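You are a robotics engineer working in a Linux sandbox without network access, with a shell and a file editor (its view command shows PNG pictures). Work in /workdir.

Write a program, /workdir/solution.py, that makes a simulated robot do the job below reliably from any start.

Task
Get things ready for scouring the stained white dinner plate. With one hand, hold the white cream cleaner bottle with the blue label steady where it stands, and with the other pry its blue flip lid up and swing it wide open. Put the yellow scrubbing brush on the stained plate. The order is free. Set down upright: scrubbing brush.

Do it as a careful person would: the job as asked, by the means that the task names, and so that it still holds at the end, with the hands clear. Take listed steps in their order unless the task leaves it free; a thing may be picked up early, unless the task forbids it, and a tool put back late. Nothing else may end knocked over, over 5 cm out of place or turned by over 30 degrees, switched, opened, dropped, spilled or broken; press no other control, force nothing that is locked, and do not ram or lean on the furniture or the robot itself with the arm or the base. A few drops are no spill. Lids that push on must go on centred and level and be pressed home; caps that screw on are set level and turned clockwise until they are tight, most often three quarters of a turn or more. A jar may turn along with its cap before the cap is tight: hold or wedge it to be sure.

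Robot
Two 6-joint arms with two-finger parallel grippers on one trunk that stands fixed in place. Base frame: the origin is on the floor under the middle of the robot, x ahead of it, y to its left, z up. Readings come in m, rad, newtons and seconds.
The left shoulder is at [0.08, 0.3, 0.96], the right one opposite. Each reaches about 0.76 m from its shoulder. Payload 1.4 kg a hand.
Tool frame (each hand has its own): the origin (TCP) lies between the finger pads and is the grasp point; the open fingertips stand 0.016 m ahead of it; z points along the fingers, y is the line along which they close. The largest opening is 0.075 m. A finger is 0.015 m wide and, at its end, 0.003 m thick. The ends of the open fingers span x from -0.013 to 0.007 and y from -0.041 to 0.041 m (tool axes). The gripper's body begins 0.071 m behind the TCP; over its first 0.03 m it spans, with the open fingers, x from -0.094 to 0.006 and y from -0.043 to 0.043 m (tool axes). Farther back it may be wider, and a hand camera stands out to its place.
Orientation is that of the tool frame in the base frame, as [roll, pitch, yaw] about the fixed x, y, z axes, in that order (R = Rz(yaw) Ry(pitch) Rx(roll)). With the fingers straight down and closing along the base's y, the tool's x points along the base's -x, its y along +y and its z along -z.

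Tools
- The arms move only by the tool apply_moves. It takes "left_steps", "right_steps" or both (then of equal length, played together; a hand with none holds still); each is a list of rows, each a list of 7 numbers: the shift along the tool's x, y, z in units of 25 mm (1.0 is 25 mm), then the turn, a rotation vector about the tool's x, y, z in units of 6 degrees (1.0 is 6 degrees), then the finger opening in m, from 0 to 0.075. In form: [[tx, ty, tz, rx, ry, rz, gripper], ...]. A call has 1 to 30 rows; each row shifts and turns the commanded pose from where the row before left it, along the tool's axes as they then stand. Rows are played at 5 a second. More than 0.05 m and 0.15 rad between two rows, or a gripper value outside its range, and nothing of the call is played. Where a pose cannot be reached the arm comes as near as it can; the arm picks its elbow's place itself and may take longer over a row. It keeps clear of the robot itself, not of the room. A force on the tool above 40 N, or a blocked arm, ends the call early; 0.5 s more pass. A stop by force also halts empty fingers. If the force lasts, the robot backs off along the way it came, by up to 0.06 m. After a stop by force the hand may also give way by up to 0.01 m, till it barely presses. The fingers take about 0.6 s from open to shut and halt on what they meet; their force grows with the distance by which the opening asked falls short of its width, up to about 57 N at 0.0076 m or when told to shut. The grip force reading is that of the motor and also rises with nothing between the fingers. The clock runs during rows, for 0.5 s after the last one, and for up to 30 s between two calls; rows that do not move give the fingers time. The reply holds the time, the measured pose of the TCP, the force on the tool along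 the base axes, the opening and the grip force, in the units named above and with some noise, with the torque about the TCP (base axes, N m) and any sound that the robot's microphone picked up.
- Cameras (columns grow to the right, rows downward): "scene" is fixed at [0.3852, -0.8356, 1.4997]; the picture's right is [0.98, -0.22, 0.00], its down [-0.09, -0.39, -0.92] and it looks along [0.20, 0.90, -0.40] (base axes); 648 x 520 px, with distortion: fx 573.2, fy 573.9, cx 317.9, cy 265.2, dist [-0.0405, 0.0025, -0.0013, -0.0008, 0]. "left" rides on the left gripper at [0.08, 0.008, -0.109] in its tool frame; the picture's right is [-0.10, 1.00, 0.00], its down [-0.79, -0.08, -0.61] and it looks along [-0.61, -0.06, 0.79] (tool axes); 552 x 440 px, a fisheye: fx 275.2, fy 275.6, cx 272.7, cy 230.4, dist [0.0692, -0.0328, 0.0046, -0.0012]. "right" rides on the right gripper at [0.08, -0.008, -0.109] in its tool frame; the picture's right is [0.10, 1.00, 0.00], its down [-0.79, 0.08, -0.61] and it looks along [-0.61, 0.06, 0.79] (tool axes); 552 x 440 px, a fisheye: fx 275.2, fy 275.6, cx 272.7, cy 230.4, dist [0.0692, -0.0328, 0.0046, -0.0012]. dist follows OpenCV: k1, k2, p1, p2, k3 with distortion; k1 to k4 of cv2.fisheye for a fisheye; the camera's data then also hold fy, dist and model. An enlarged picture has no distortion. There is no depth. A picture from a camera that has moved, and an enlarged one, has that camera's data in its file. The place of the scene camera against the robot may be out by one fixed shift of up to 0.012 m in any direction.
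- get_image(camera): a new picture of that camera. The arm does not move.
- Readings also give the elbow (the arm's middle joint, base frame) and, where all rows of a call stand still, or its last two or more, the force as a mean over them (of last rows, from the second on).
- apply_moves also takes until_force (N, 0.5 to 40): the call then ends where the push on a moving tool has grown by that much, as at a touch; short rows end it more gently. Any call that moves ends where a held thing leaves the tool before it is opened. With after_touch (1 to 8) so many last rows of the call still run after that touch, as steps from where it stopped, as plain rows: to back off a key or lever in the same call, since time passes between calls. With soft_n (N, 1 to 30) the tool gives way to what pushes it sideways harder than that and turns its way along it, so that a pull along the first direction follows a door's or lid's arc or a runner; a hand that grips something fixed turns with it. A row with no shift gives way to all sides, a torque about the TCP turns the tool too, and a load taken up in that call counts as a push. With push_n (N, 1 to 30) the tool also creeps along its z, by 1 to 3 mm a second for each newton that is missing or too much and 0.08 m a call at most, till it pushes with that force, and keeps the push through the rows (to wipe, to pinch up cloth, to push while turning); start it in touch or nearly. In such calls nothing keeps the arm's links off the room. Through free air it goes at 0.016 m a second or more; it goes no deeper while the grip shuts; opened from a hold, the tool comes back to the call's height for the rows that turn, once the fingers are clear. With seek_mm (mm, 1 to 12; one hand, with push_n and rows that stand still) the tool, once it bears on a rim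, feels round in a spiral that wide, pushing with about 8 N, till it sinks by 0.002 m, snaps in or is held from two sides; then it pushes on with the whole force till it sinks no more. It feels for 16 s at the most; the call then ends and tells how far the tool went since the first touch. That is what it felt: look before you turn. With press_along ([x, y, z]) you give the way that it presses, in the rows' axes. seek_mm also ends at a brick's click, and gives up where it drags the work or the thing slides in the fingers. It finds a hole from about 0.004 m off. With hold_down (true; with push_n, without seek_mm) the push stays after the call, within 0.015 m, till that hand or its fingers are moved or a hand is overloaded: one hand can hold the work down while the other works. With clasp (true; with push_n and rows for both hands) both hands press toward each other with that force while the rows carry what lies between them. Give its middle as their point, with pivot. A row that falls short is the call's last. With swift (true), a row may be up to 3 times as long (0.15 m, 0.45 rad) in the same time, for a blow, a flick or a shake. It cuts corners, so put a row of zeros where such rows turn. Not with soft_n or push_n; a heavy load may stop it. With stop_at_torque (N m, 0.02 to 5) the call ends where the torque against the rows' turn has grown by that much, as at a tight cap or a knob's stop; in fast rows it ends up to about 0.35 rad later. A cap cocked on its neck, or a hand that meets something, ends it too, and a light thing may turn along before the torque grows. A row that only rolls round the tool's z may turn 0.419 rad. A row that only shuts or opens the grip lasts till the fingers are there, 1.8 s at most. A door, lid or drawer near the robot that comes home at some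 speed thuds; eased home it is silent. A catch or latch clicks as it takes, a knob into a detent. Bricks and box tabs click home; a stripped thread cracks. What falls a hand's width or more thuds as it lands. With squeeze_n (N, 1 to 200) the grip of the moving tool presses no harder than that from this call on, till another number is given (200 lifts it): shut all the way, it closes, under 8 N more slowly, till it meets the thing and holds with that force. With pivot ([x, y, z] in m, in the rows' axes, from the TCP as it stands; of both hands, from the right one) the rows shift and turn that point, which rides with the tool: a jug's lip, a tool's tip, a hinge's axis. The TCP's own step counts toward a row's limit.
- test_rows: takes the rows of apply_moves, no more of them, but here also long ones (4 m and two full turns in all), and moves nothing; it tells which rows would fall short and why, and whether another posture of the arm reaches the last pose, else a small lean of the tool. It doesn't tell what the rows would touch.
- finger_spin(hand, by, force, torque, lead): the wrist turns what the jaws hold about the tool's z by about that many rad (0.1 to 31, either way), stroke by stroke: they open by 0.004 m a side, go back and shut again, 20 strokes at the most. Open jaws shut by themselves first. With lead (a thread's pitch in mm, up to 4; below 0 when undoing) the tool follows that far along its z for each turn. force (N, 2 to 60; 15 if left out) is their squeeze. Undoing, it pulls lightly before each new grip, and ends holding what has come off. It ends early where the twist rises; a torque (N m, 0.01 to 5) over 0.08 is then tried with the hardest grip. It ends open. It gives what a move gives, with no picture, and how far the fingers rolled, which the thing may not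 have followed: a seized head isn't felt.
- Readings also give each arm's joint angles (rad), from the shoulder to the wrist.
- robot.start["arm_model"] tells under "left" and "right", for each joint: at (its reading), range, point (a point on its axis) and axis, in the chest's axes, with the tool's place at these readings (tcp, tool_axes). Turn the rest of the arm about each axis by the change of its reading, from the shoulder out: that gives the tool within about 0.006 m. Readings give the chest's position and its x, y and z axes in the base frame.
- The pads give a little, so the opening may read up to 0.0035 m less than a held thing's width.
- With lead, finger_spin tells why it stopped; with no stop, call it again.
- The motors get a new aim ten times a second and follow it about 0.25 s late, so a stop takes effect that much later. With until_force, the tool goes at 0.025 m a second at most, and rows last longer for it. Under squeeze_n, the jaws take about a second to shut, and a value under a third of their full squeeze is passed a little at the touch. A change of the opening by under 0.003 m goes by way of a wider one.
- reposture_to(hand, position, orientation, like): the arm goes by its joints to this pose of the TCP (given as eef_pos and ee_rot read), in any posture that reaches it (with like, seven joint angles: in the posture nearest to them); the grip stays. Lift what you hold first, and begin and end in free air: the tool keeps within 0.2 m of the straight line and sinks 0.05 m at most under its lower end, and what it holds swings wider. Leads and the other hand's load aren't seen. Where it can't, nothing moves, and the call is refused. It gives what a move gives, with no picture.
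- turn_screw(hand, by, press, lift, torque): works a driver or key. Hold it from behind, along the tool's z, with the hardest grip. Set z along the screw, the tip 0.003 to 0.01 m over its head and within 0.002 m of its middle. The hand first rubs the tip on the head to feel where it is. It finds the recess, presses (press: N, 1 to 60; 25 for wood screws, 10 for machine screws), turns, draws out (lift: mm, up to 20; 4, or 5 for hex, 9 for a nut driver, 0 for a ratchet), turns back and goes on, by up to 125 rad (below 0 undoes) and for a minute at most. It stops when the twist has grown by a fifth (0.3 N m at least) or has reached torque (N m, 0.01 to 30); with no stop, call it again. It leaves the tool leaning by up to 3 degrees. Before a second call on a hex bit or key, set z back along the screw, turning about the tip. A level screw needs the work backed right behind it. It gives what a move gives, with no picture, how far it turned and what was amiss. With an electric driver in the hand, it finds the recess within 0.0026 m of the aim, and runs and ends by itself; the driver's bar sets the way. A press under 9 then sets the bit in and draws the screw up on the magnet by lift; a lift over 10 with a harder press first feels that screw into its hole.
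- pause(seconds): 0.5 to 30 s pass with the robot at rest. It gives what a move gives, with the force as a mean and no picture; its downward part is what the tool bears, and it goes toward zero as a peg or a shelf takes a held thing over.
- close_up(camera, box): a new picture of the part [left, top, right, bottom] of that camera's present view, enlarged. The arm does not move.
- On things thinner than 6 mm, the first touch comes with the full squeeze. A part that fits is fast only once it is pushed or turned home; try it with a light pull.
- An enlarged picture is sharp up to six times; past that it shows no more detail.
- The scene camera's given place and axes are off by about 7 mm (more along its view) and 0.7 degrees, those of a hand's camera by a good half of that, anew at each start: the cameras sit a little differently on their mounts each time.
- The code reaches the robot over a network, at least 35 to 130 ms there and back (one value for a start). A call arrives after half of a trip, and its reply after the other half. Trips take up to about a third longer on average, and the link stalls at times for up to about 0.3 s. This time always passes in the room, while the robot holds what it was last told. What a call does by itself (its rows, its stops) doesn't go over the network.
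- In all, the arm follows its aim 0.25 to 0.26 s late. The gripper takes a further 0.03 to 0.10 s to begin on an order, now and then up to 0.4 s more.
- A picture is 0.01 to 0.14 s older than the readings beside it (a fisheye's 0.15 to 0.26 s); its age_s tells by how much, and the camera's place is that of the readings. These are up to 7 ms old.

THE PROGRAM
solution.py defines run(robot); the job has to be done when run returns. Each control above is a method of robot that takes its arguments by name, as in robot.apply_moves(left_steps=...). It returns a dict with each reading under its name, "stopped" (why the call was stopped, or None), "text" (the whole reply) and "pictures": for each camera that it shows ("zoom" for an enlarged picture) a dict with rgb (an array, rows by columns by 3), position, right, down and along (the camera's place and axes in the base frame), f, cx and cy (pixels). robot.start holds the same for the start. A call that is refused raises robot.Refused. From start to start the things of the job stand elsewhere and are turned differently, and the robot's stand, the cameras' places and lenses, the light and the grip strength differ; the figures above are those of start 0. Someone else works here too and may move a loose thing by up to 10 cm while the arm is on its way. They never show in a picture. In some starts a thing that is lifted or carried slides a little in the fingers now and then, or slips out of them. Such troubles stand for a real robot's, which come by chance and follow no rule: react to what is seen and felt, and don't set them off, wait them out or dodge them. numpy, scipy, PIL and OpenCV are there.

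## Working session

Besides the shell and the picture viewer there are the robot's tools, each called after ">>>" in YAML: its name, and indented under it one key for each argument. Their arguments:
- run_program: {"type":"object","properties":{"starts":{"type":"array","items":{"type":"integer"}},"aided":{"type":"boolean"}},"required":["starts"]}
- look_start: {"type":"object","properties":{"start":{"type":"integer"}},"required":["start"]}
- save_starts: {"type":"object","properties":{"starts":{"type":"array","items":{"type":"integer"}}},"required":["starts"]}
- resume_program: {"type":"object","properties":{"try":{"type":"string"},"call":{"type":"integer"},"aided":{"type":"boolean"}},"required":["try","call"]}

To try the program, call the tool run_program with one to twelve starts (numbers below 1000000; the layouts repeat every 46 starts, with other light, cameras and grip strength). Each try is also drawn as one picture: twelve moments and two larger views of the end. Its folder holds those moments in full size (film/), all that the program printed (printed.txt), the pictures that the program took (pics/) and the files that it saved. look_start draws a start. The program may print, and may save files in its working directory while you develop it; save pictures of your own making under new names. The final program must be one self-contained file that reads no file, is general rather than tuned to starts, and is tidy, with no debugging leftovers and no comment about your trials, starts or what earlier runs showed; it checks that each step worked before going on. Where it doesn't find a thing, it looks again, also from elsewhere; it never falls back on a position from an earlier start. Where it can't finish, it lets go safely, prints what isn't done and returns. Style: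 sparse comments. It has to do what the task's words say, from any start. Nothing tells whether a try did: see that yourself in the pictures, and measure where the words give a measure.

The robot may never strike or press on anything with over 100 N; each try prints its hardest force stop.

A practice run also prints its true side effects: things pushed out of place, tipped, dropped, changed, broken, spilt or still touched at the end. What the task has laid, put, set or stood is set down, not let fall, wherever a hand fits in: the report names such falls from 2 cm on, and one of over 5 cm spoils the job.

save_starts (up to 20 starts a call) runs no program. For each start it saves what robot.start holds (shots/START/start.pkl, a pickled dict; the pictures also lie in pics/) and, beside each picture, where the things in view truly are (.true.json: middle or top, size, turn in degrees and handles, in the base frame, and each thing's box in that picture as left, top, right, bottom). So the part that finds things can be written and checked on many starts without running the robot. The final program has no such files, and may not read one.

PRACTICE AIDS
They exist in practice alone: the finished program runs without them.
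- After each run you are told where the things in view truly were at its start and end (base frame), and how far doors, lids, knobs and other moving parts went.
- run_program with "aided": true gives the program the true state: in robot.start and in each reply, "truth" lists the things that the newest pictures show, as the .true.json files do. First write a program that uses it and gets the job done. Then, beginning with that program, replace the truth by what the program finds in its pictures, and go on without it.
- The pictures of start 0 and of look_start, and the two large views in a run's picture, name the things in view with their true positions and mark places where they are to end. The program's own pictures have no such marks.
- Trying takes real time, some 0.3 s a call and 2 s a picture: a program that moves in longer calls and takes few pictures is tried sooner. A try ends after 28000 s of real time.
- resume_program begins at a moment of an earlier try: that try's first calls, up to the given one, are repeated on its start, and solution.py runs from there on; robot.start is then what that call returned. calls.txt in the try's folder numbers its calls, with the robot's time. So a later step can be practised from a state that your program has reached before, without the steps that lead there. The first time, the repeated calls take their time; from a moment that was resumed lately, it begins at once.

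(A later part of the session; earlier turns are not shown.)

```bash
cd /workdir && grep -n -v "^ *fit\|locate" runs/080_start1317/dbg.txt | cut -c1-230 | sed -n 1,170p
```

```text
1:  mount left [ 3.3 -1.5 -6.4]
2:  mount right [  7.3   2.9 -13.1]
6:plan brush 0.0 -1 h180 t37 r0 w60 [641 -275 911|0.0 0.0 182.4|0]
10:  settle right 1 [ 1.4 -0.4  0.3] [ 0.1 -0.1 -0.2] stretch [1. 0. 1.] F [1.0, 0.2, -0.6] 
12:  settle right 1 [-1.  -0.7 -0.6] [0.2 0.2 0. ] stretch [1. 1. 0.] F [1.6, 1.4, 1.8] 
14:  settle right 1 [ 0.9  0.4 -0. ] [-0.2  0.1  0. ] stretch [1. 1. 1.] F [0.0, 0.1, -0.3] 
15:  c31 jaws right (0, 200) 0.0255 [-0.1  0.1 -0.1] [ 0. -0. -0.]
16:  carry [-11, 0, -1, -1, 0, -1, 2, -3, 0]
17:  settle right 3 [-1.7  0.6 -1.1] [-0.1 -0.2 -0.1] stretch [ 5.  1. 11.] F [0.8, -0.2, 0.1] 
20:  settle right 1 [ 1.1  0.5 -0.3] [ 0.2  0.1 -0. ] stretch [ 6.  1. 12.] F [-6.7, -0.6, -4.8] 
21:  lower 8 [-5.  -0.1  0.8] [ 0.1 -1.1  0. ] 0.0255
25:plan hold 6.8 1 h0 t4 r0 z-89
29:  settle left 3 [-0.3 -0.6  0.8] [0.3 0.  0.2] stretch [-1.  0.  1.] F [1.4, -0.9, -0.8] 
31:  settle left 1 [-0.8 -0.1 -1.8] [-0.5 -0.1 -0.3] stretch [1. 0. 0.] F [-0.9, 0.6, -1.1] 
33:  settle left 1 [-0.1 -0.4  1.3] [ 0.4 -0.   0.2] stretch [-0.  1.  0.] F [-1.7, 1.1, -0.2] 
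34:  c86 jaws left (0, 40) 0.045 [-0.1 -0.1  0. ] [-0.2 -0.  -0. ]
35:  hold left spare 252.2 seen-known [ 12. -22.  23.] open 0.045 [-0.2 -0.5  1.3] [ 0.2 -0.   0.2]
36:  press left 2 [1.9 0.7 1.3] [-0.1 -1.8 -0.1] F [0.3, 0.5, -0.1] [-1.9, 0.5, 7.0] stretch [ -2.   1. -21.]
37:  stroke -0: 2.9 h106 t-12 turn 24
39:  settle right 2 [ 0.1 -0.2 -1.2] [-0.3  0.  -0. ] stretch [ 2.  1. -0.] F [-1.0, 0.0, -0.5] 
41:  settle right 3 [-4.1  1.9  0.4] [-0.2 -0.2 -0.3] stretch [1. 1. 3.] F [-1.3, -1.0, -0.9] 
43:  settle right 2 [ 0.2 -0.8  0.6] [ 0.1 -0.  -0.1] stretch [ 1.  0. -2.] F [0.6, -0.5, -0.3] 
45:  stroke -0: 3.6 h98 t-12 turn 24
46:  settle right 2 [ 1.3 -1.1 -1. ] [-0.2  0.2 -0.3] stretch [-1.  1.  4.] F [4.3, 0.5, 0.2] 
48:  settle right 3 [-2.7  1.   0.3] [-0.2 -0.3  0.1] stretch [ 1.  2. -3.] F [0.1, 0.7, -0.5] 
50:  settle right 1 [0.8 0.2 0.5] [ 0.   0.1 -0.3] stretch [ 1.  1. -2.] F [-1.8, -1.6, 0.7] 
52:  c125 jaws right (0, 200) 0.037 [-0.6 -3.2 -0.7] [ 0.9 -0.2  0. ]
53:c126 apply_moves stopped in row 8 (right hand): the held thing left the tool; the commanded pose is now the measured one []
55:* the right hand was stopped: stopped in row 8 (right hand): the held thing left the tool; the commanded pose is now the measured one
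60:plan hold 6.9 1 h0 t4 r0 z-89
64:  settle left 2 [-1.3 -0.9 -0.4] [ 0.2 -0.2  0. ] stretch [ -6.  -5. -18.] F [-0.9, 1.0, 1.6] 
66:  settle left 1 [-0.4 -1.  -0.6] [ 0.1 -0.1 -0. ] stretch [ -5.  -5. -21.] F [-0.9, 0.1, 0.3] 
68:  settle left 1 [1.5 0.9 0.2] [-0.   0.2 -0.1] stretch [ -6.  -7. -21.] F [0.1, -0.6, -0.8] 
69:  c158 jaws left (0, 40) 0.045 [-0.1 -0.9 -0.1] [ 0.3 -0.  -0.1]
70:  hold left spare 252.1 seen-known [ 13. -21.  22.] open 0.045 [1.4 0.  0. ] [ 0.3  0.2 -0.1]
71:  press left 2 [ 1.6 -0.6  1.2] [-0.1 -2.1 -0.1] F [-0.2, 0.0, -0.3] [1.6, -0.4, 4.1] stretch [ -9.  -4. -43.]
72:  stroke -0: 3.1 h106 t-12 turn 24
74:  settle right 3 [ 2.1 -0.1  0.4] [-0.1  0.  -0. ] stretch [ 1. -2.  1.] F [1.9, 0.7, 0.1] 
76:  settle right 1 [-1.3  0.5  0.1] [0.1 0.1 0.1] stretch [ 1. -2. -0.] F [0.8, 0.4, -0.5] 
78:  settle right 3 [-0.4  0.   0.1] [-0.1 -0.3 -0.2] stretch [ 1. -2. -0.] F [3.7, 2.3, 0.2] 
80:  stroke -0: 4.5 h106 t-18 turn 24
81:  settle right 3 [ 4.7 -1.1 -0.6] [0.2 0.3 0.3] stretch [ 0. -2.  6.] F [-0.3, 0.0, -0.8] 
83:  settle right 3 [ 0.3 -0.4  0.6] [-0.1  0.   0. ] stretch [ 0. -2.  2.] F [2.7, 0.9, -0.9] 
85:  settle right 1 [-0.2 -0.4 -0.1] [-0.  -0.1 -0.2] stretch [-0. -1.  2.] F [2.5, 1.3, -0.7] 
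87:  c199 jaws right (0, 200) 0.0376 [-0.3 -2.8 -0.4] [ 0.9 -0.2  0.3]
88:c200 apply_moves stopped in row 12 (right hand): the held thing left the tool; the commanded pose is now the measured one []
90:* the right hand was stopped: stopped in row 12 (right hand): the held thing left the tool; the commanded pose is now the measured one
95:plan hold 8.1 1 h-7 t4 r0 z-89
99:  settle left 2 [ 0.1 -0.1  0.6] [-0.   0.1 -0.1] stretch [-10.  -9. -31.] F [0.6, 0.7, -0.6] 
101:  settle left 1 [-0.8 -1.  -1.3] [-0.  -0.1  0.1] stretch [-10. -11. -36.] F [-2.4, 0.8, -1.1] 
103:  settle left 3 [-1.3 -0.6  0.9] [ 0.  -0.3  0.1] stretch [-14. -12. -42.] F [0.4, -1.3, 0.3] 
104:  c236 jaws left (0, 40) 0.0462 [-0.   0.1  0.1] [-0.1  0.1 -0.1]
105:  hold left spare 256.5 seen-known [ 11. -23.  22.] open 0.0462 [-1.3 -0.4  1. ] [-0.1 -0.2  0. ]
106:  press left 2 [ 1.5 -0.7  1.2] [-0. -2. -0.] F [1.5, -0.7, 0.2] [-0.3, 0.4, 5.1] stretch [-17.  -9. -64.]
107:  stroke 0: 4.0 h98 t-12 turn 24
110:* the right hand does not see the bottle where it was
115:plan hold 8.0 1 h0 t4 r0 z-89
119:  settle left 1 [0.9 0.3 0.3] [0.  0.1 0.2] stretch [-12.  -8. -33.] F [-1.0, -0.2, -0.9] 
121:  settle left 2 [ 0.2  0.6 -0.6] [0.2 0.2 0.1] stretch [-13. -10. -34.] F [2.8, -0.8, 0.6] 
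123:  settle left 2 [0.7 0.9 0.1] [-0.1  0.2 -0. ] stretch [-15. -12. -43.] F [0.1, 0.7, 0.2] 
124:  c276 jaws left (0, 40) 0.045 [ 0.1 -0.4  0. ] [0.2 0.  0. ]
125:  hold left spare 252.4 seen-known [ 12. -23.  23.] open 0.045 [0.8 0.5 0.1] [ 0.   0.2 -0. ]
126:  press left 2 [ 1.9 -1.1  1.3] [-0.  -2.  -0.1] F [0.0, 0.3, 0.3] [-1.8, 0.7, 6.0] stretch [-18.  -8. -63.]
127:  stroke 0: 6.2 h106 t-18 turn 24
129:  settle right 2 [-0.8  0.4  0.3] [ 0.1 -0.2  0.3] stretch [ 1. -1. -4.] F [-4.7, -0.3, -0.4] 
131:  settle right 1 [ 0.1 -0.  -0.2] [-0.2  0.3 -0.3] stretch [ 1. -1. -4.] F [-1.8, -0.8, -0.6] 
133:  settle right 1 [ 1.4 -0.6 -0.8] [ 0.3 -0.   0.4] stretch [ 0. -0. -3.] F [0.0, 0.3, 0.3] 
136:  stroke 0: 7.0 h74 t12 turn 12
137:  settle right 2 [-1.5 -0.1 -0.2] [-0.3 -0.5  0. ] stretch [ 1. -2.  4.] F [2.9, 2.0, 0.7] 
140:  settle right 3 [-1.7 -2.2 -1.6] [ 0.1 -0.4 -0.1] stretch [-1.  0. -6.] F [0.1, 0.6, 0.7] 
142:  settle right 3 [ 0.9 -2.6 -0.4] [0.4 0.1 0.1] stretch [-9.  6. -1.] F [-0.2, -1.3, -1.4] TOUCH
144:  stroke -1: 8.0 h66 t18 turn 12
145:  settle right 3 [-1.6 -8.3 -3.2] [ 0.4 -0.1  0.1] stretch [-12.  14.   1.] F [-2.0, -3.6, -0.6] TOUCH
147:  stroke -1: 9.0 h106 t-12 turn 24
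148:c320 apply_moves stopped in row 3 (right hand): the held thing left the tool; the commanded pose is now the measured one []
150:* the right hand was stopped: stopped in row 3 (right hand): the held thing left the tool; the commanded pose is now the measured one
155:plan hold 8.2 1 h-7 t4 r0 z-89
159:  settle left 2 [-1.2 -0.7 -0.3] [-0.4 -0.2 -0.1] stretch [-15. -12. -47.] F [-0.4, 0.0, -0.9] 
161:  settle left 2 [-0.2 -0.8  0.1] [-0.1 -0.  -0.1] stretch [-18. -15. -52.] F [0.9, 0.1, -0.2] 
163:  settle left 2 [-1.1 -0.9  0.5] [-0.1 -0.   0.3] stretch [-21. -17. -62.] F [-2.0, 0.1, 0.8] 
164:  c356 jaws left (0, 40) 0.046 [-0.   0.1  0. ] [ 0.  -0.1 -0.1]
165:  hold left spare 258.1 seen-known [ 11. -23.  23.] open 0.046 [-1.1 -0.8  0.6] [-0.1 -0.1  0.2]
166:  press left 2 [1.7 0.6 2. ] [-0.  -2.  -0.1] F [-0.4, 0.5, -0.3] [-5.5, 2.8, 5.0] stretch [-26. -13. -83.]
167:  stroke -1: 5.8 h106 t-18 turn 24
169:c365 apply_moves None ['right hand out of reach, approached as far as the arm can: row 1 (row 1: joint 4 at its end (1 is at the shoulder); short by 0.004 m and 0.017 rad)']
170:c366 apply_moves None ['right hand out of reach, approached as far as the arm can: row 2 (row 2: joint 4 at its end (1 is at the shoulder); short by 0.014 m and 0.122 rad)']
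171:c367 apply_moves None ['right hand out of reach, approached as far as the arm can: row 1 (row 1: joint 4 at its end (1 is at the shoulder); short by 0.005 m and 0.035 rad)']
172:c368 apply_moves None ['right hand out of reach, approached as far as the arm can: row 2 (row 2: joint 4 at its end (1 is at the shoulder); short by 0.009 m and 0.052 rad)']
173:  settle right 3 [-0.1 -0.9  4.8] [0.4 0.2 0.7] stretch [-0.  0. -0.] F [10.5, 2.2, -1.0] 
175:  settle right 3 [ 0.1 -0.5  0.4] [ 0.   0.1 -0.4] stretch [  4.   3. -14.] F [0.8, 1.2, -0.5] 
177:  settle right 2 [ 1.7 -0.1 -0.5] [0.2 0.1 0.1] stretch [  4.   4. -14.] F [3.3, 1.4, 0.1] 
180:  stroke 0: 6.5 h98 t-18 turn 24
181:  settle right 3 [-2.3  2.4 -0.3] [-0.3 -0.2 -0.1] stretch [ 5.  3. -8.] F [-2.3, -0.3, -1.0] 
183:  settle right 3 [ 0.1 -0.8 -1. ] [ 0.1 -0.1 -0.1] stretch [  3.   3. -15.] F [-3.2, -0.7, -0.6] 
185:  settle right 2 [ 0.6  0.1 -0.7] [-0.3  0.3 -0.2] stretch [  5.   2. -11.] F [-2.9, -1.2, -0.8] 
187:  settle right 1 [-0.5 -0.8  0.6] [ 0.1 -0.2  0.1] stretch [  4.   2. -12.] F [-0.1, 0.2, 0.0] 
189:  c404 jaws right (0, 200) 0.0386 [-0.5 -2.4 -0.3] [ 0.7 -0.2  0. ]
191:  stroke -0: 7.5 h98 t-18 turn 24
192:  settle right 2 [ 0.8  0.  -0.4] [-0.4 -0.2 -0.2] stretch [  6.   3. -13.] F [0.1, 0.1, -0.9] 
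194:  settle right 2 [ 1.5  0.4 -0.4] [-0.2  0.1  0.1] stretch [  6.   3. -14.] F [0.6, 0.5, 0.2] 
196:  settle right 1 [-1.1 -0.3  1.1] [ 0.2  0.1 -0.2] stretch [  5.   2. -16.] F [0.8, 0.0, 0.0] 
198:  settle right 1 [ 1.3 -0.8 -0.9] [ 0.1 -0.1  0.3] stretch [  4.   3. -14.] F [0.5, 0.3, 0.0] 
200:  c424 jaws right (0, 200) 0.038 [-0.5 -2.5 -0.2] [ 0.7 -0.2  0.1]
202:  stroke 1: 7.4 h98 t-18 turn 24
203:  settle right 1 [-1.8 -0.1 -0.1] [-0.  -0.  -0.2] stretch [  5.   3. -15.] F [0.8, 0.2, 0.2] 
205:  settle right 2 [-0.2 -1.2  0.4] [ 0.2 -0.  -0.1] stretch [  6.   3. -13.] F [-0.4, 0.1, 0.2] 
207:  settle right 1 [-0.5 -0.4  0.8] [-0.  -0.1 -0.2] stretch [  5.   2. -13.] F [0.9, 0.7, 0.5] 
209:  settle right 1 [ 0.8 -1.1 -0.8] [-0.1 -0.   0.3] stretch [  4.   3. -12.] F [-1.3, 0.3, 0.2] 
211:  c442 jaws right (0, 200) 0.0388 [-0.1 -2.5 -0.2] [ 0.8 -0.1 -0.1]
213:  stroke 1: 7.6 h98 t-18 turn 24
214:  settle right 3 [-1.7 -0.4  0.6] [-0.2  0.1 -0. ] stretch [  6.   3. -13.] F [0.3, 0.2, 0.2] 
216:  settle right 1 [-0.3  1.5  0.9] [-0.2 -0.2 -0.1] stretch [  7.   2. -14.] F [-0.1, -0.4, 0.8] 
218:  settle right 1 [-0.4  0.4  0.1] [0.3 0.  0.1] stretch [  7.   2. -15.] F [-2.3, -1.0, -0.2] 
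220:  settle right 3 [ 2.4  0.2 -1. ] [-0.2  0.1  0.2] stretch [ 5.  3. -8.] F [-0.3, 0.9, 1.0] 
222:  c466 jaws right (0, 200) 0.0388 [-0.3 -3.1 -0.5] [ 0.9 -0.3  0.1]
229:plan hold 7.5 1 h0 t4 r0 z-89
233:  settle left 1 [ 1.2 -0.1  0.3] [0.4 0.1 0.1] stretch [-15. -11. -47.] F [0.9, -0.5, 0.5] 
235:  settle left 3 [-1.1 -1.   0.2] [ 0.2 -0.1 -0.2] stretch [-19. -14. -54.] F [0.5, -1.4, -0.4] 
237:  settle left 2 [-1.8 -0.2 -0.1] [ 0.2 -0.6  0.1] stretch [-20. -18. -59.] F [-0.7, 0.4, 0.1] 
238:  c505 jaws left (0, 40) 0.045 [-0.4 -0.6  0. ] [ 0.1 -0.  -0.1]
239:  hold left spare 256.5 seen-known [ 12. -24.  23.] open 0.045 [-2.2 -0.8 -0.1] [ 0.3 -0.6  0.1]
240:  press left 2 [1.6 1.4 1.6] [ 0.2 -1.9 -0. ] F [-0.9, 0.2, 0.1] [-2.5, 0.5, 5.0] stretch [-25. -15. -81.]
241:  stroke 1: 5.8 h114 t-18 turn 24
243:c512 apply_moves None ['right hand out of reach, approached as far as the arm can: row 5 (row 5: joint 4 at its end (1 is at the shoulder); short by 0.011 m and 0.017 rad)']
244:c513 apply_moves None ['right hand out of reach, approached as far as the arm can: row 1 (row 1: joint 4 at its end (1 is at the shoulder); short by 0.018 m and 0.052 rad)']
245:c514 apply_moves None ['right hand out of reach, approached as far as the arm can: row 1 (row 1: joint 4 at its end (1 is at the shoulder); short by 0.009 m and 0.017 rad)']
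246:c515 apply_moves None ['right hand out of reach, approached as far as the arm can: row 1 (row 1: joint 4 at its end (1 is at the shoulder); short by 0.014 m and 0.052 rad)']
247:c516 apply_moves None ['right hand out of reach, approached as far as the arm can: row 1 (row 1: joint 4 at its end (1 is at the shoulder); short by 0.006 m and 0.017 rad)']
248:c517 apply_moves None ['right hand out of reach, approached as far as the arm can: row 1 (row 1: joint 4 at its end (1 is at the shoulder); short by 0.01 m and 0.052 rad)']
249:  settle right 3 [-7.1  2.3 13.6] [0.7 1.3 1.9] stretch [ 0.  0. -0.] F [-2.9, 1.5, 1.2] 
250:c519 apply_moves None ['right hand out of reach, approached as far as the arm can: row 1 (row 1: joint 4 at its end (1 is at the shoulder); short by 0.006 m and 0.0 rad)']
252:* something is in the right hand's way
257:plan hold 7.7 1 h0 t4 r0 z-89
261:  settle left 1 [ 0.3  0.3 -0.6] [-0.1  0.2 -0.1] stretch [-15. -13. -46.] F [-0.9, 0.6, -1.1] 
263:  settle left 1 [-2.   0.1 -0.2] [ 0.2 -0.2  0. ] stretch [-17. -16. -55.] F [0.1, 0.7, 0.2] 
265:  settle left 1 [-1.3 -0.4  0.6] [-0.2 -0.3 -0.1] stretch [-21. -18. -63.] F [-1.1, -0.2, 0.5] TOUCH
266:  c547 jaws left (0, 40) 0.045 [-0.8 -0.5 -0. ] [ 0.2 -0.  -0. ]
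267:  hold left spare 254.4 seen-known [ 13. -24.  23.] open 0.045 [-1.5 -0.9  0.5] [-0.  -0.3 -0.1]
268:  press left 2 [1.6 0.2 1.4] [-0.  -2.   0.1] F [0.0, 0.1, 0.6] [-2.7, 1.9, 3.0] stretch [-26. -13. -84.]
269:  stroke 1: 8.0 h98 t-12 turn 24
271:  settle right 3 [ 2.6 -1.4 -0.2] [0.1 0.4 0.2] stretch [0. 2. 5.] F [-0.3, -0.3, -1.4] 
273:  settle right 3 [-1.9  0.8  1.3] [-0.  -0.2 -0.3] stretch [ 1.  2. -4.] F [1.8, 0.4, 0.8] 
275:  settle right 3 [-0.9  0.2  1.2] [-0.2  0.1 -0.2] stretch [0. 2. 1.] F [2.9, 1.2, -0.1] 
278:  stroke -0: 7.5 h98 t-12 turn 24
279:  settle right 2 [0.2 1.1 0.4] [ 0.2  0.1 -0.2] stretch [0. 1. 3.] F [-4.1, -2.0, -2.2] 
282:  c580 jaws right (0, 200) 0.0361 [-0.7 -3.3 -0.6] [ 0.8 -0.1 -0.1]
283:c581 apply_moves stopped in row 5 (right hand): the held thing left the tool; the commanded pose is now the measured one []
285:* the right hand was stopped: stopped in row 5 (right hand): the held thing left the tool; the commanded pose is now the measured one
293:  settle left 2 [-0.2  0.2  0.6] [-0.4  0.1  0. ] stretch [-21. -14. -68.] F [0.1, -1.3, 0.0] 
295:  settle left 1 [-0.5 -0.7 -1.2] [ 0.3 -0.  -0.2] stretch [-24. -16. -77.] F [0.2, 0.8, -0.2] 
297:  settle left 1 [1.4 0.8 0.3] [0.  0.3 0.2] stretch [-29. -18. -84.] F [-0.1, -1.2, -0.4] TOUCH
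298:  c613 jaws left (0, 40) 0.0452 [ 0.9 -0.  -0.2] [-0.   0.3  0. ]
299:  hold left spare 217.1 seen-known [ 15. -24.  21.] open 0.0452 [2.4 0.7 0.1] [0.  0.6 0.2]
300:  slide [-0.3  4.2 -0.1] [-1.2  0.1  0.7]
305:* Not done: the bottle's lid is not wide open.
```

```bash
cd /workdir && sed -n 25,56p runs/080_start1317/dbg.txt | cut -c1-260; echo; sed -n 178,226p runs/080_start1317/dbg.txt | cut -c1-260; echo; python dev/sum.py 080 | cut -c1-900; cat dev/far_hook.py | head -120
```

```text
plan hold 6.8 1 h0 t4 r0 z-89
fit14 c70 Bottle q0.81 [496 104 1102|0.3 0.6 -19.4|-0] true [519 79 1106|0.0 0.0 -21.0|-0] S 0.11
fit15 c72 Bottle q0.82 [496 104 1102|0.3 0.6 -19.5|-0] true [519 79 1106|0.0 0.0 -21.0|-0] S 0.11
fit16 c73 Bottle q0.78 [508 77 1131|-1.2 -0.9 -21.5|0] true [519 79 1106|0.0 0.0 -21.0|-0] H 0.05
  settle left 3 [-0.3 -0.6  0.8] [0.3 0.  0.2] stretch [-1.  0.  1.] F [1.4, -0.9, -0.8] 
fit17 c80 Bottle q0.79 [509 79 1129|-1.3 -1.1 -21.2|0] true [519 79 1106|0.0 0.0 -21.0|-0] H 0.015
  settle left 1 [-0.8 -0.1 -1.8] [-0.5 -0.1 -0.3] stretch [1. 0. 0.] F [-0.9, 0.6, -1.1] 
fit18 c83 Bottle q0.78 [509 80 1128|-1.3 -1.4 -21.2|0] true [519 79 1106|0.0 0.0 -21.0|-0] H 0.015
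  settle left 1 [-0.1 -0.4  1.3] [ 0.4 -0.   0.2] stretch [-0.  1.  0.] F [-1.7, 1.1, -0.2] 
  c86 jaws left (0, 40) 0.045 [-0.1 -0.1  0. ] [-0.2 -0.  -0. ]
  hold left spare 252.2 seen-known [ 12. -22.  23.] open 0.045 [-0.2 -0.5  1.3] [ 0.2 -0.   0.2]
  press left 2 [1.9 0.7 1.3] [-0.1 -1.8 -0.1] F [0.3, 0.5, -0.1] [-1.9, 0.5, 7.0] stretch [ -2.   1. -21.]
  stroke -0: 2.9 h106 t-12 turn 24
fit19 c92 Bottle q0.59 [528 62 1071|0.7 5.7 -18.5|0] true [521 78 1106|0.0 0.0 -21.0|-0] H 0.05
  settle right 2 [ 0.1 -0.2 -1.2] [-0.3  0.  -0. ] stretch [ 2.  1. -0.] F [-1.0, 0.0, -0.5] 
fit20 c97 Bottle q0.74 [535 62 1077|-3.3 6.8 -19.0|0] true [521 78 1106|0.0 0.0 -21.0|-0] H 0.015
  settle right 3 [-4.1  1.9  0.4] [-0.2 -0.2 -0.3] stretch [1. 1. 3.] F [-1.3, -1.0, -0.9] 
fit21 c104 Bottle q0.75 [532 61 1080|-3.6 6.7 -18.9|0] true [521 78 1106|0.0 0.0 -21.0|-0] H 0.015
  settle right 2 [ 0.2 -0.8  0.6] [ 0.1 -0.  -0.1] stretch [ 1.  0. -2.] F [0.6, -0.5, -0.3] 
fit22 c109 Cap q0.66 [532 58 1081|-4.5 5.9 -19.0|-0] true [521 78 1106|0.0 0.0 -21.0|-0] H 
  stroke -0: 3.6 h98 t-12 turn 24
  settle right 2 [ 1.3 -1.1 -1. ] [-0.2  0.2 -0.3] stretch [-1.  1.  4.] F [4.3, 0.5, 0.2] 
fit23 c114 Cap q0.73 [529 59 1079|-3.0 6.4 -19.3|-0] true [521 78 1106|0.0 0.0 -21.0|-0] H 
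  settle right 3 [-2.7  1.   0.3] [-0.2 -0.3  0.1] stretch [ 1.  2. -3.] F [0.1, 0.7, -0.5] 
fit24 c121 Cap q0.76 [530 58 1078|-2.7 5.9 -18.6|-0] true [522 78 1106|0.0 0.0 -21.0|-0] H 
  settle right 1 [0.8 0.2 0.5] [ 0.   0.1 -0.3] stretch [ 1.  1. -2.] F [-1.8, -1.6, 0.7] 
fit25 c124 Cap q0.76 [530 59 1078|-3.2 6.2 -18.8|-0] true [522 78 1106|0.0 0.0 -21.0|-0] H 
  c125 jaws right (0, 200) 0.037 [-0.6 -3.2 -0.7] [ 0.9 -0.2  0. ]
c126 apply_moves stopped in row 8 (right hand): the held thing left the tool; the commanded pose is now the measured one []
fit26 c131 Bottle q0.69 [520 90 1101|3.2 4.8 -22.0|-0] true [524 89 1106|1.0 0.0 -19.0|-0] H 0.05
* the right hand was stopped: stopped in row 8 (right hand): the held thing left the tool; the commanded pose is now the measured one
fit27 c136 Plate q0.78 [641 -275 900|-0.2 0.1 0.7] true [659 -288 900|0.0 0.0 -98.0] S 0.04

fit87 c381 Cap q0.67 [541 81 1077|0.9 8.2 344.1|0] true [527 101 1106|0.0 0.0 -18.0|-0] H 
fit88 c381 Cap q0.67 [541 81 1077|0.9 8.2 344.1|0] true [527 101 1106|0.0 0.0 -18.0|-0] H 
  stroke 0: 6.5 h98 t-18 turn 24
  settle right 3 [-2.3  2.4 -0.3] [-0.3 -0.2 -0.1] stretch [ 5.  3. -8.] F [-2.3, -0.3, -1.0] 
fit89 c388 Cap q0.77 [539 84 1075|2.3 7.6 344.1|0] true [527 101 1106|0.0 0.0 -18.0|-0] H 
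  settle right 3 [ 0.1 -0.8 -1. ] [ 0.1 -0.1 -0.1] stretch [  3.   3. -15.] F [-3.2, -0.7, -0.6] 
fit90 c395 Cap q0.75 [540 85 1075|1.9 7.2 344.5|0] true [528 101 1106|0.0 0.0 -18.0|-0] H 
  settle right 2 [ 0.6  0.1 -0.7] [-0.3  0.3 -0.2] stretch [  5.   2. -11.] F [-2.9, -1.2, -0.8] 
fit91 c400 Cap q0.73 [541 85 1075|1.8 7.1 344.3|0] true [528 101 1106|0.0 0.0 -18.0|-0] H 
  settle right 1 [-0.5 -0.8  0.6] [ 0.1 -0.2  0.1] stretch [  4.   2. -12.] F [-0.1, 0.2, 0.0] 
fit92 c403 Cap q0.72 [540 85 1075|1.9 7.3 344.3|0] true [528 100 1106|0.0 0.0 -18.0|-0] H 
  c404 jaws right (0, 200) 0.0386 [-0.5 -2.4 -0.3] [ 0.7 -0.2  0. ]
fit93 c407 Cap q0.85 [531 79 1085|-3.4 6.8 345.2|-0] true [528 103 1106|1.0 0.0 -20.0|-0] H 
  stroke -0: 7.5 h98 t-18 turn 24
  settle right 2 [ 0.8  0.  -0.4] [-0.4 -0.2 -0.2] stretch [  6.   3. -13.] F [0.1, 0.1, -0.9] 
fit94 c412 Cap q0.79 [538 84 1076|-3.1 6.6 344.8|-0] true [527 102 1106|0.0 0.0 -21.0|-0] H 
  settle right 2 [ 1.5  0.4 -0.4] [-0.2  0.1  0.1] stretch [  6.   3. -14.] F [0.6, 0.5, 0.2] 
fit95 c417 Cap q0.74 [539 84 1076|1.7 8.1 345.4|-0] true [527 102 1106|0.0 0.0 -21.0|-0] H 
  settle right 1 [-1.1 -0.3  1.1] [ 0.2  0.1 -0.2] stretch [  5.   2. -16.] F [0.8, 0.0, 0.0] 
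fit96 c420 Cap q0.72 [541 86 1075|2.2 7.9 345.0|-0] true [527 102 1106|0.0 0.0 -21.0|-0] H 
  settle right 1 [ 1.3 -0.8 -0.9] [ 0.1 -0.1  0.3] stretch [  4.   3. -14.] F [0.5, 0.3, 0.0] 
fit97 c423 Cap q0.71 [541 86 1076|2.0 7.7 344.7|-0] true [527 102 1106|0.0 0.0 -21.0|-0] H 
  c424 jaws right (0, 200) 0.038 [-0.5 -2.5 -0.2] [ 0.7 -0.2  0.1]
fit98 c427 Cap q0.81 [534 85 1088|-3.1 8.1 344.8|1] true [529 105 1106|1.0 0.0 -20.0|-0] H 
  stroke 1: 7.4 h98 t-18 turn 24
  settle right 1 [-1.8 -0.1 -0.1] [-0.  -0.  -0.2] stretch [  5.   3. -15.] F [0.8, 0.2, 0.2] 
fit99 c430 Cap q0.77 [540 89 1081|-1.4 6.6 343.2|1] true [528 104 1106|1.0 0.0 -21.0|-0] H 
  settle right 2 [-0.2 -1.2  0.4] [ 0.2 -0.  -0.1] stretch [  6.   3. -13.] F [-0.4, 0.1, 0.2] 
fit100 c435 Cap q0.75 [541 88 1078|3.1 7.9 342.5|1] true [528 104 1106|1.0 0.0 -21.0|-0] H 
  settle right 1 [-0.5 -0.4  0.8] [-0.  -0.1 -0.2] stretch [  5.   2. -13.] F [0.9, 0.7, 0.5] 
fit101 c438 Cap q0.74 [541 90 1076|2.3 7.5 342.3|1] true [528 104 1106|1.0 0.0 -21.0|-0] H 
  settle right 1 [ 0.8 -1.1 -0.8] [-0.1 -0.   0.3] stretch [  4.   3. -12.] F [-1.3, 0.3, 0.2] 
fit102 c441 Cap q0.75 [542 89 1076|2.0 7.3 342.3|1] true [528 104 1106|1.0 0.0 -21.0|-0] H 
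  c442 jaws right (0, 200) 0.0388 [-0.1 -2.5 -0.2] [ 0.8 -0.1 -0.1]
fit103 c445 Cap q0.82 [531 81 1085|-4.5 6.8 343.6|1] true [529 104 1106|1.0 0.0 -21.0|-0] H 
  stroke 1: 7.6 h98 t-18 turn 24
  settle right 3 [-1.7 -0.4  0.6] [-0.2  0.1 -0. ] stretch [  6.   3. -13.] F [0.3, 0.2, 0.2] 
fit104 c452 Cap q0.81 [537 85 1075|-3.8 6.3 343.3|1] true [528 104 1106|0.0 0.0 -21.0|-0] H 
  settle right 1 [-0.3  1.5  0.9] [-0.2 -0.2 -0.1] stretch [  7.   2. -14.] F [-0.1, -0.4, 0.8] 
fit105 c455 Cap q0.75 [538 86 1075|1.7 7.3 341.9|1] true [528 104 1106|0.0 0.0 -21.0|-0] H 
  settle right 1 [-0.4  0.4  0.1] [0.3 0.  0.1] stretch [  7.   2. -15.] F [-2.3, -1.0, -0.2] 
fit106 c458 Cap q0.77 [540 87 1075|1.8 7.1 341.4|1] true [528 103 1106|0.0 0.0 -21.0|-0] H 
  settle right 3 [ 2.4  0.2 -1. ] [-0.2  0.1  0.2] stretch [ 5.  3. -8.] F [-0.3, 0.9, 1.0] 
fit107 c465 Cap q0.75 [540 87 1075|1.7 6.9 341.5|1] true [528 103 1106|0.0 0.0 -21.0|-0] H 
  c466 jaws right (0, 200) 0.0388 [-0.3 -3.1 -0.5] [ 0.9 -0.3  0.1]
fit108 c469 Cap q0.78 [533 86 1088|-2.3 7.6 340.8|1] true [529 105 1106|1.0 0.0 -21.0|-0] H 
fit109 c474 Bottle q0.73 [518 108 1102|4.3 3.8 335.6|1] true [526 105 1106|0.0 0.0 -21.0|-0] H 0.05
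fit110 c479 Plate q0.78 [641 -275 900|-0.2 0.1 0.7] true [659 -288 900|0.0 0.0 -98.0] S 0.04
fit111 c481 Bottle q0.82 [504 130 1102|0.3 0.6 340.2|1] true [526 105 1106|0.0 0.0 -21.0|-0] S 0.04

1296(8) |brush 0.3 -1 h180 t30 r0 w60 J25 |hold 8.6 1 h0 t4 r0 z-89 J45 0/0 J39 21/24 J40 34/37 35/36 J40 46/48 48/48 J40 61/60 J40 71/73 72/73 J40 80/83 81/83 J40 97/94 95/94 J40 106/103 104/103 J40 115/116 J40 127/125 J40 137/135 135/135 J40 146/145 143/145 J40 144/150 S151/150
1305(17) |brush 2.5 -1 h11 t23 r24 w60 J26 !c37   row 1 (right hand): SLIP;  [] |brush 3.3 -1 h13 t27 r24 w60 J26 |hold 4.6 1 h0 t4 r0 z-89 J45 0/0 J39 32/33 31/33 J40 57/57 56/57 J40 76/74 75/74 J40 88/86 87/86 88/86 J40 104/104 J40 127/122 126/122 125/122 J40 139/138 137/138 135/138 J40 145/150 S150/150
1317(29) |brush 0.0 -1 h180 t37 r0 w60 J26 |hold 6.8 1 h0 t4 r0 z-89 J45 0/0 J37 !c126   row 8 (right hand): SLIP;  [] S0/0 |hold 6.9 1 h0 t4 r0 z-89 J45 0/0 J38 !c200   row 12 (right hand): SLIP;  [] S0/0 |hold 8.1 1 h-7 t4 r0 z-89 J46 53Boq0.11 * the right hand does not see the bottle where it was S0/0 |hold 8.0 1 h0 t4 r0 z-89 J45 0/0 69Caq0.03 0/0 1/0 !c320   row 3 (right hand): SLIP;  [] S1/0 |hold 8.2 1 h-7 t4 r0 z-89 J46 !c365   ['right : row 1 (row 1: joint 4 at its end ; short by 0.004 m and 0.017 rad)'] !c366   ['right : row 2 (row 2: joint 4 at its end ; short by 0.014 m and 0.122 rad)'] !c367   ['right : row 1 (row 1: joint 4 at its end ; short by 0.005 m and 0.035 rad)'] !c368   ['right : row 2 (row 2: joint 4 at its end ; short by 0.009 m and 0.052 rad)'] 0/0 J39 0/0 J38 1/0 J39 1/0 J39 1/0 S1/0 |hold 7.5 1 h0 t4 r0 z-89 J45 !c512   ['right : row 5 (row 5: joint 4 at its en
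1322(34) |brush 3.5 -1 h167 t27 r-24 w60 * the brush has been moved |brush 3.8 -1 h167 t27 r-24 w60 J26 |hold 7.7 1 h0 t4 r0 z-89 J45 0/0 J39 0/0 J39 23/24 21/24 J40 43/46 J40 64/68 66/68 J40 75/78 76/78 J40 79/81 J40 91/93 92/93 J40 103/109 104/109 J40 121/120 120/120 J40 130/128 J40 140/138 J40 153/148 59Boq0.4 S152/148
1330(42) |brush 0.3 -1 h0 t30 r0 w60 J26 |hold 8.2 1 h-7 t4 r0 z-89 J46 0/0 J39 23/25 22/24 J40 45/48 46/48 J40 67/68 J40 91/92 J40 113/115 J40 135/134 J40 139/139 J40 144/147 S151/147
1341(7) |brush 6.8 1 h0 t30 r0 w60 J25 |brush 3.6 -1 h0 t20 r0 w60 J25 |centre 0.1 -1 h0 t20 r0 w60 J26 |hold 16.6 1 h-7 t12 r0 z-107 J46 0/0 J39 14/17 13/17 J39 39/42^3.0 40/42^3.0 J40 49/54^3.0 51/54 J40 61/67^3.0 63/67 J40 76/80^3.0 76/80 J40 82/92 81/92 J40 102/107 J40 112/119 J40 126/125 J40 139/124^3.0 139/124 140/124 J40 147/128^3.0 S126/129 129/129 |hold 18.6 -1 h120 t-26 r0 z-34 J52 130/129 J38 144/142 S141/142 142/142
1388(8) |brush 0.6 -1 h180 t30 r0 w60 J25 |hold 9.3 1 h0 t4 r0 z-89 J45 22Caq0.43 0/0 J39 22/25 J40 45/49 48/49 J40 63/60 62/60 J40 72/71 J40 81/83 82/83 J40 87/94 88/94 J40 103/109 J40 120/124 122/124 J40 134/136 133/136 J40 142/144 141/144 49Caq0.41 141/144 50Caq0.44 150/144 51Caq0.44 150/144 J40 148/140 S141/140
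def _gb(s,c,a,o):
    arm,grip=a;T=frame(o)@grip;_say('  hold',arm.name,'spare %.1f'%(1000*posture(arm.side,T)[1]),'seen-known',((o-s.known[BOTTLE])[:3]*1000).round(),'open',arm.opening,_err(arm,T))
_wrap(Job,'grasp_bottle',_gb)
_op=Arm.press
def _press(s,n):
    p=s.pose;f=_S.get(s.name);_op(s,n);_say('  press',s.name,n,_err(s,p),'F',f,_S.get(s.name),'stretch',((s.bias@s.aim-s.pose)[:3,3]*1000).round())
Arm.press=_press
_ps=plan_stroke
def plan_stroke(*a):
    p=_ps(*a)
    if len(a)>4: _say('  stroke %.0f: %.1f h%.0f t%.0f turn %.0f'%(a[1][6],*p))
    return p
```

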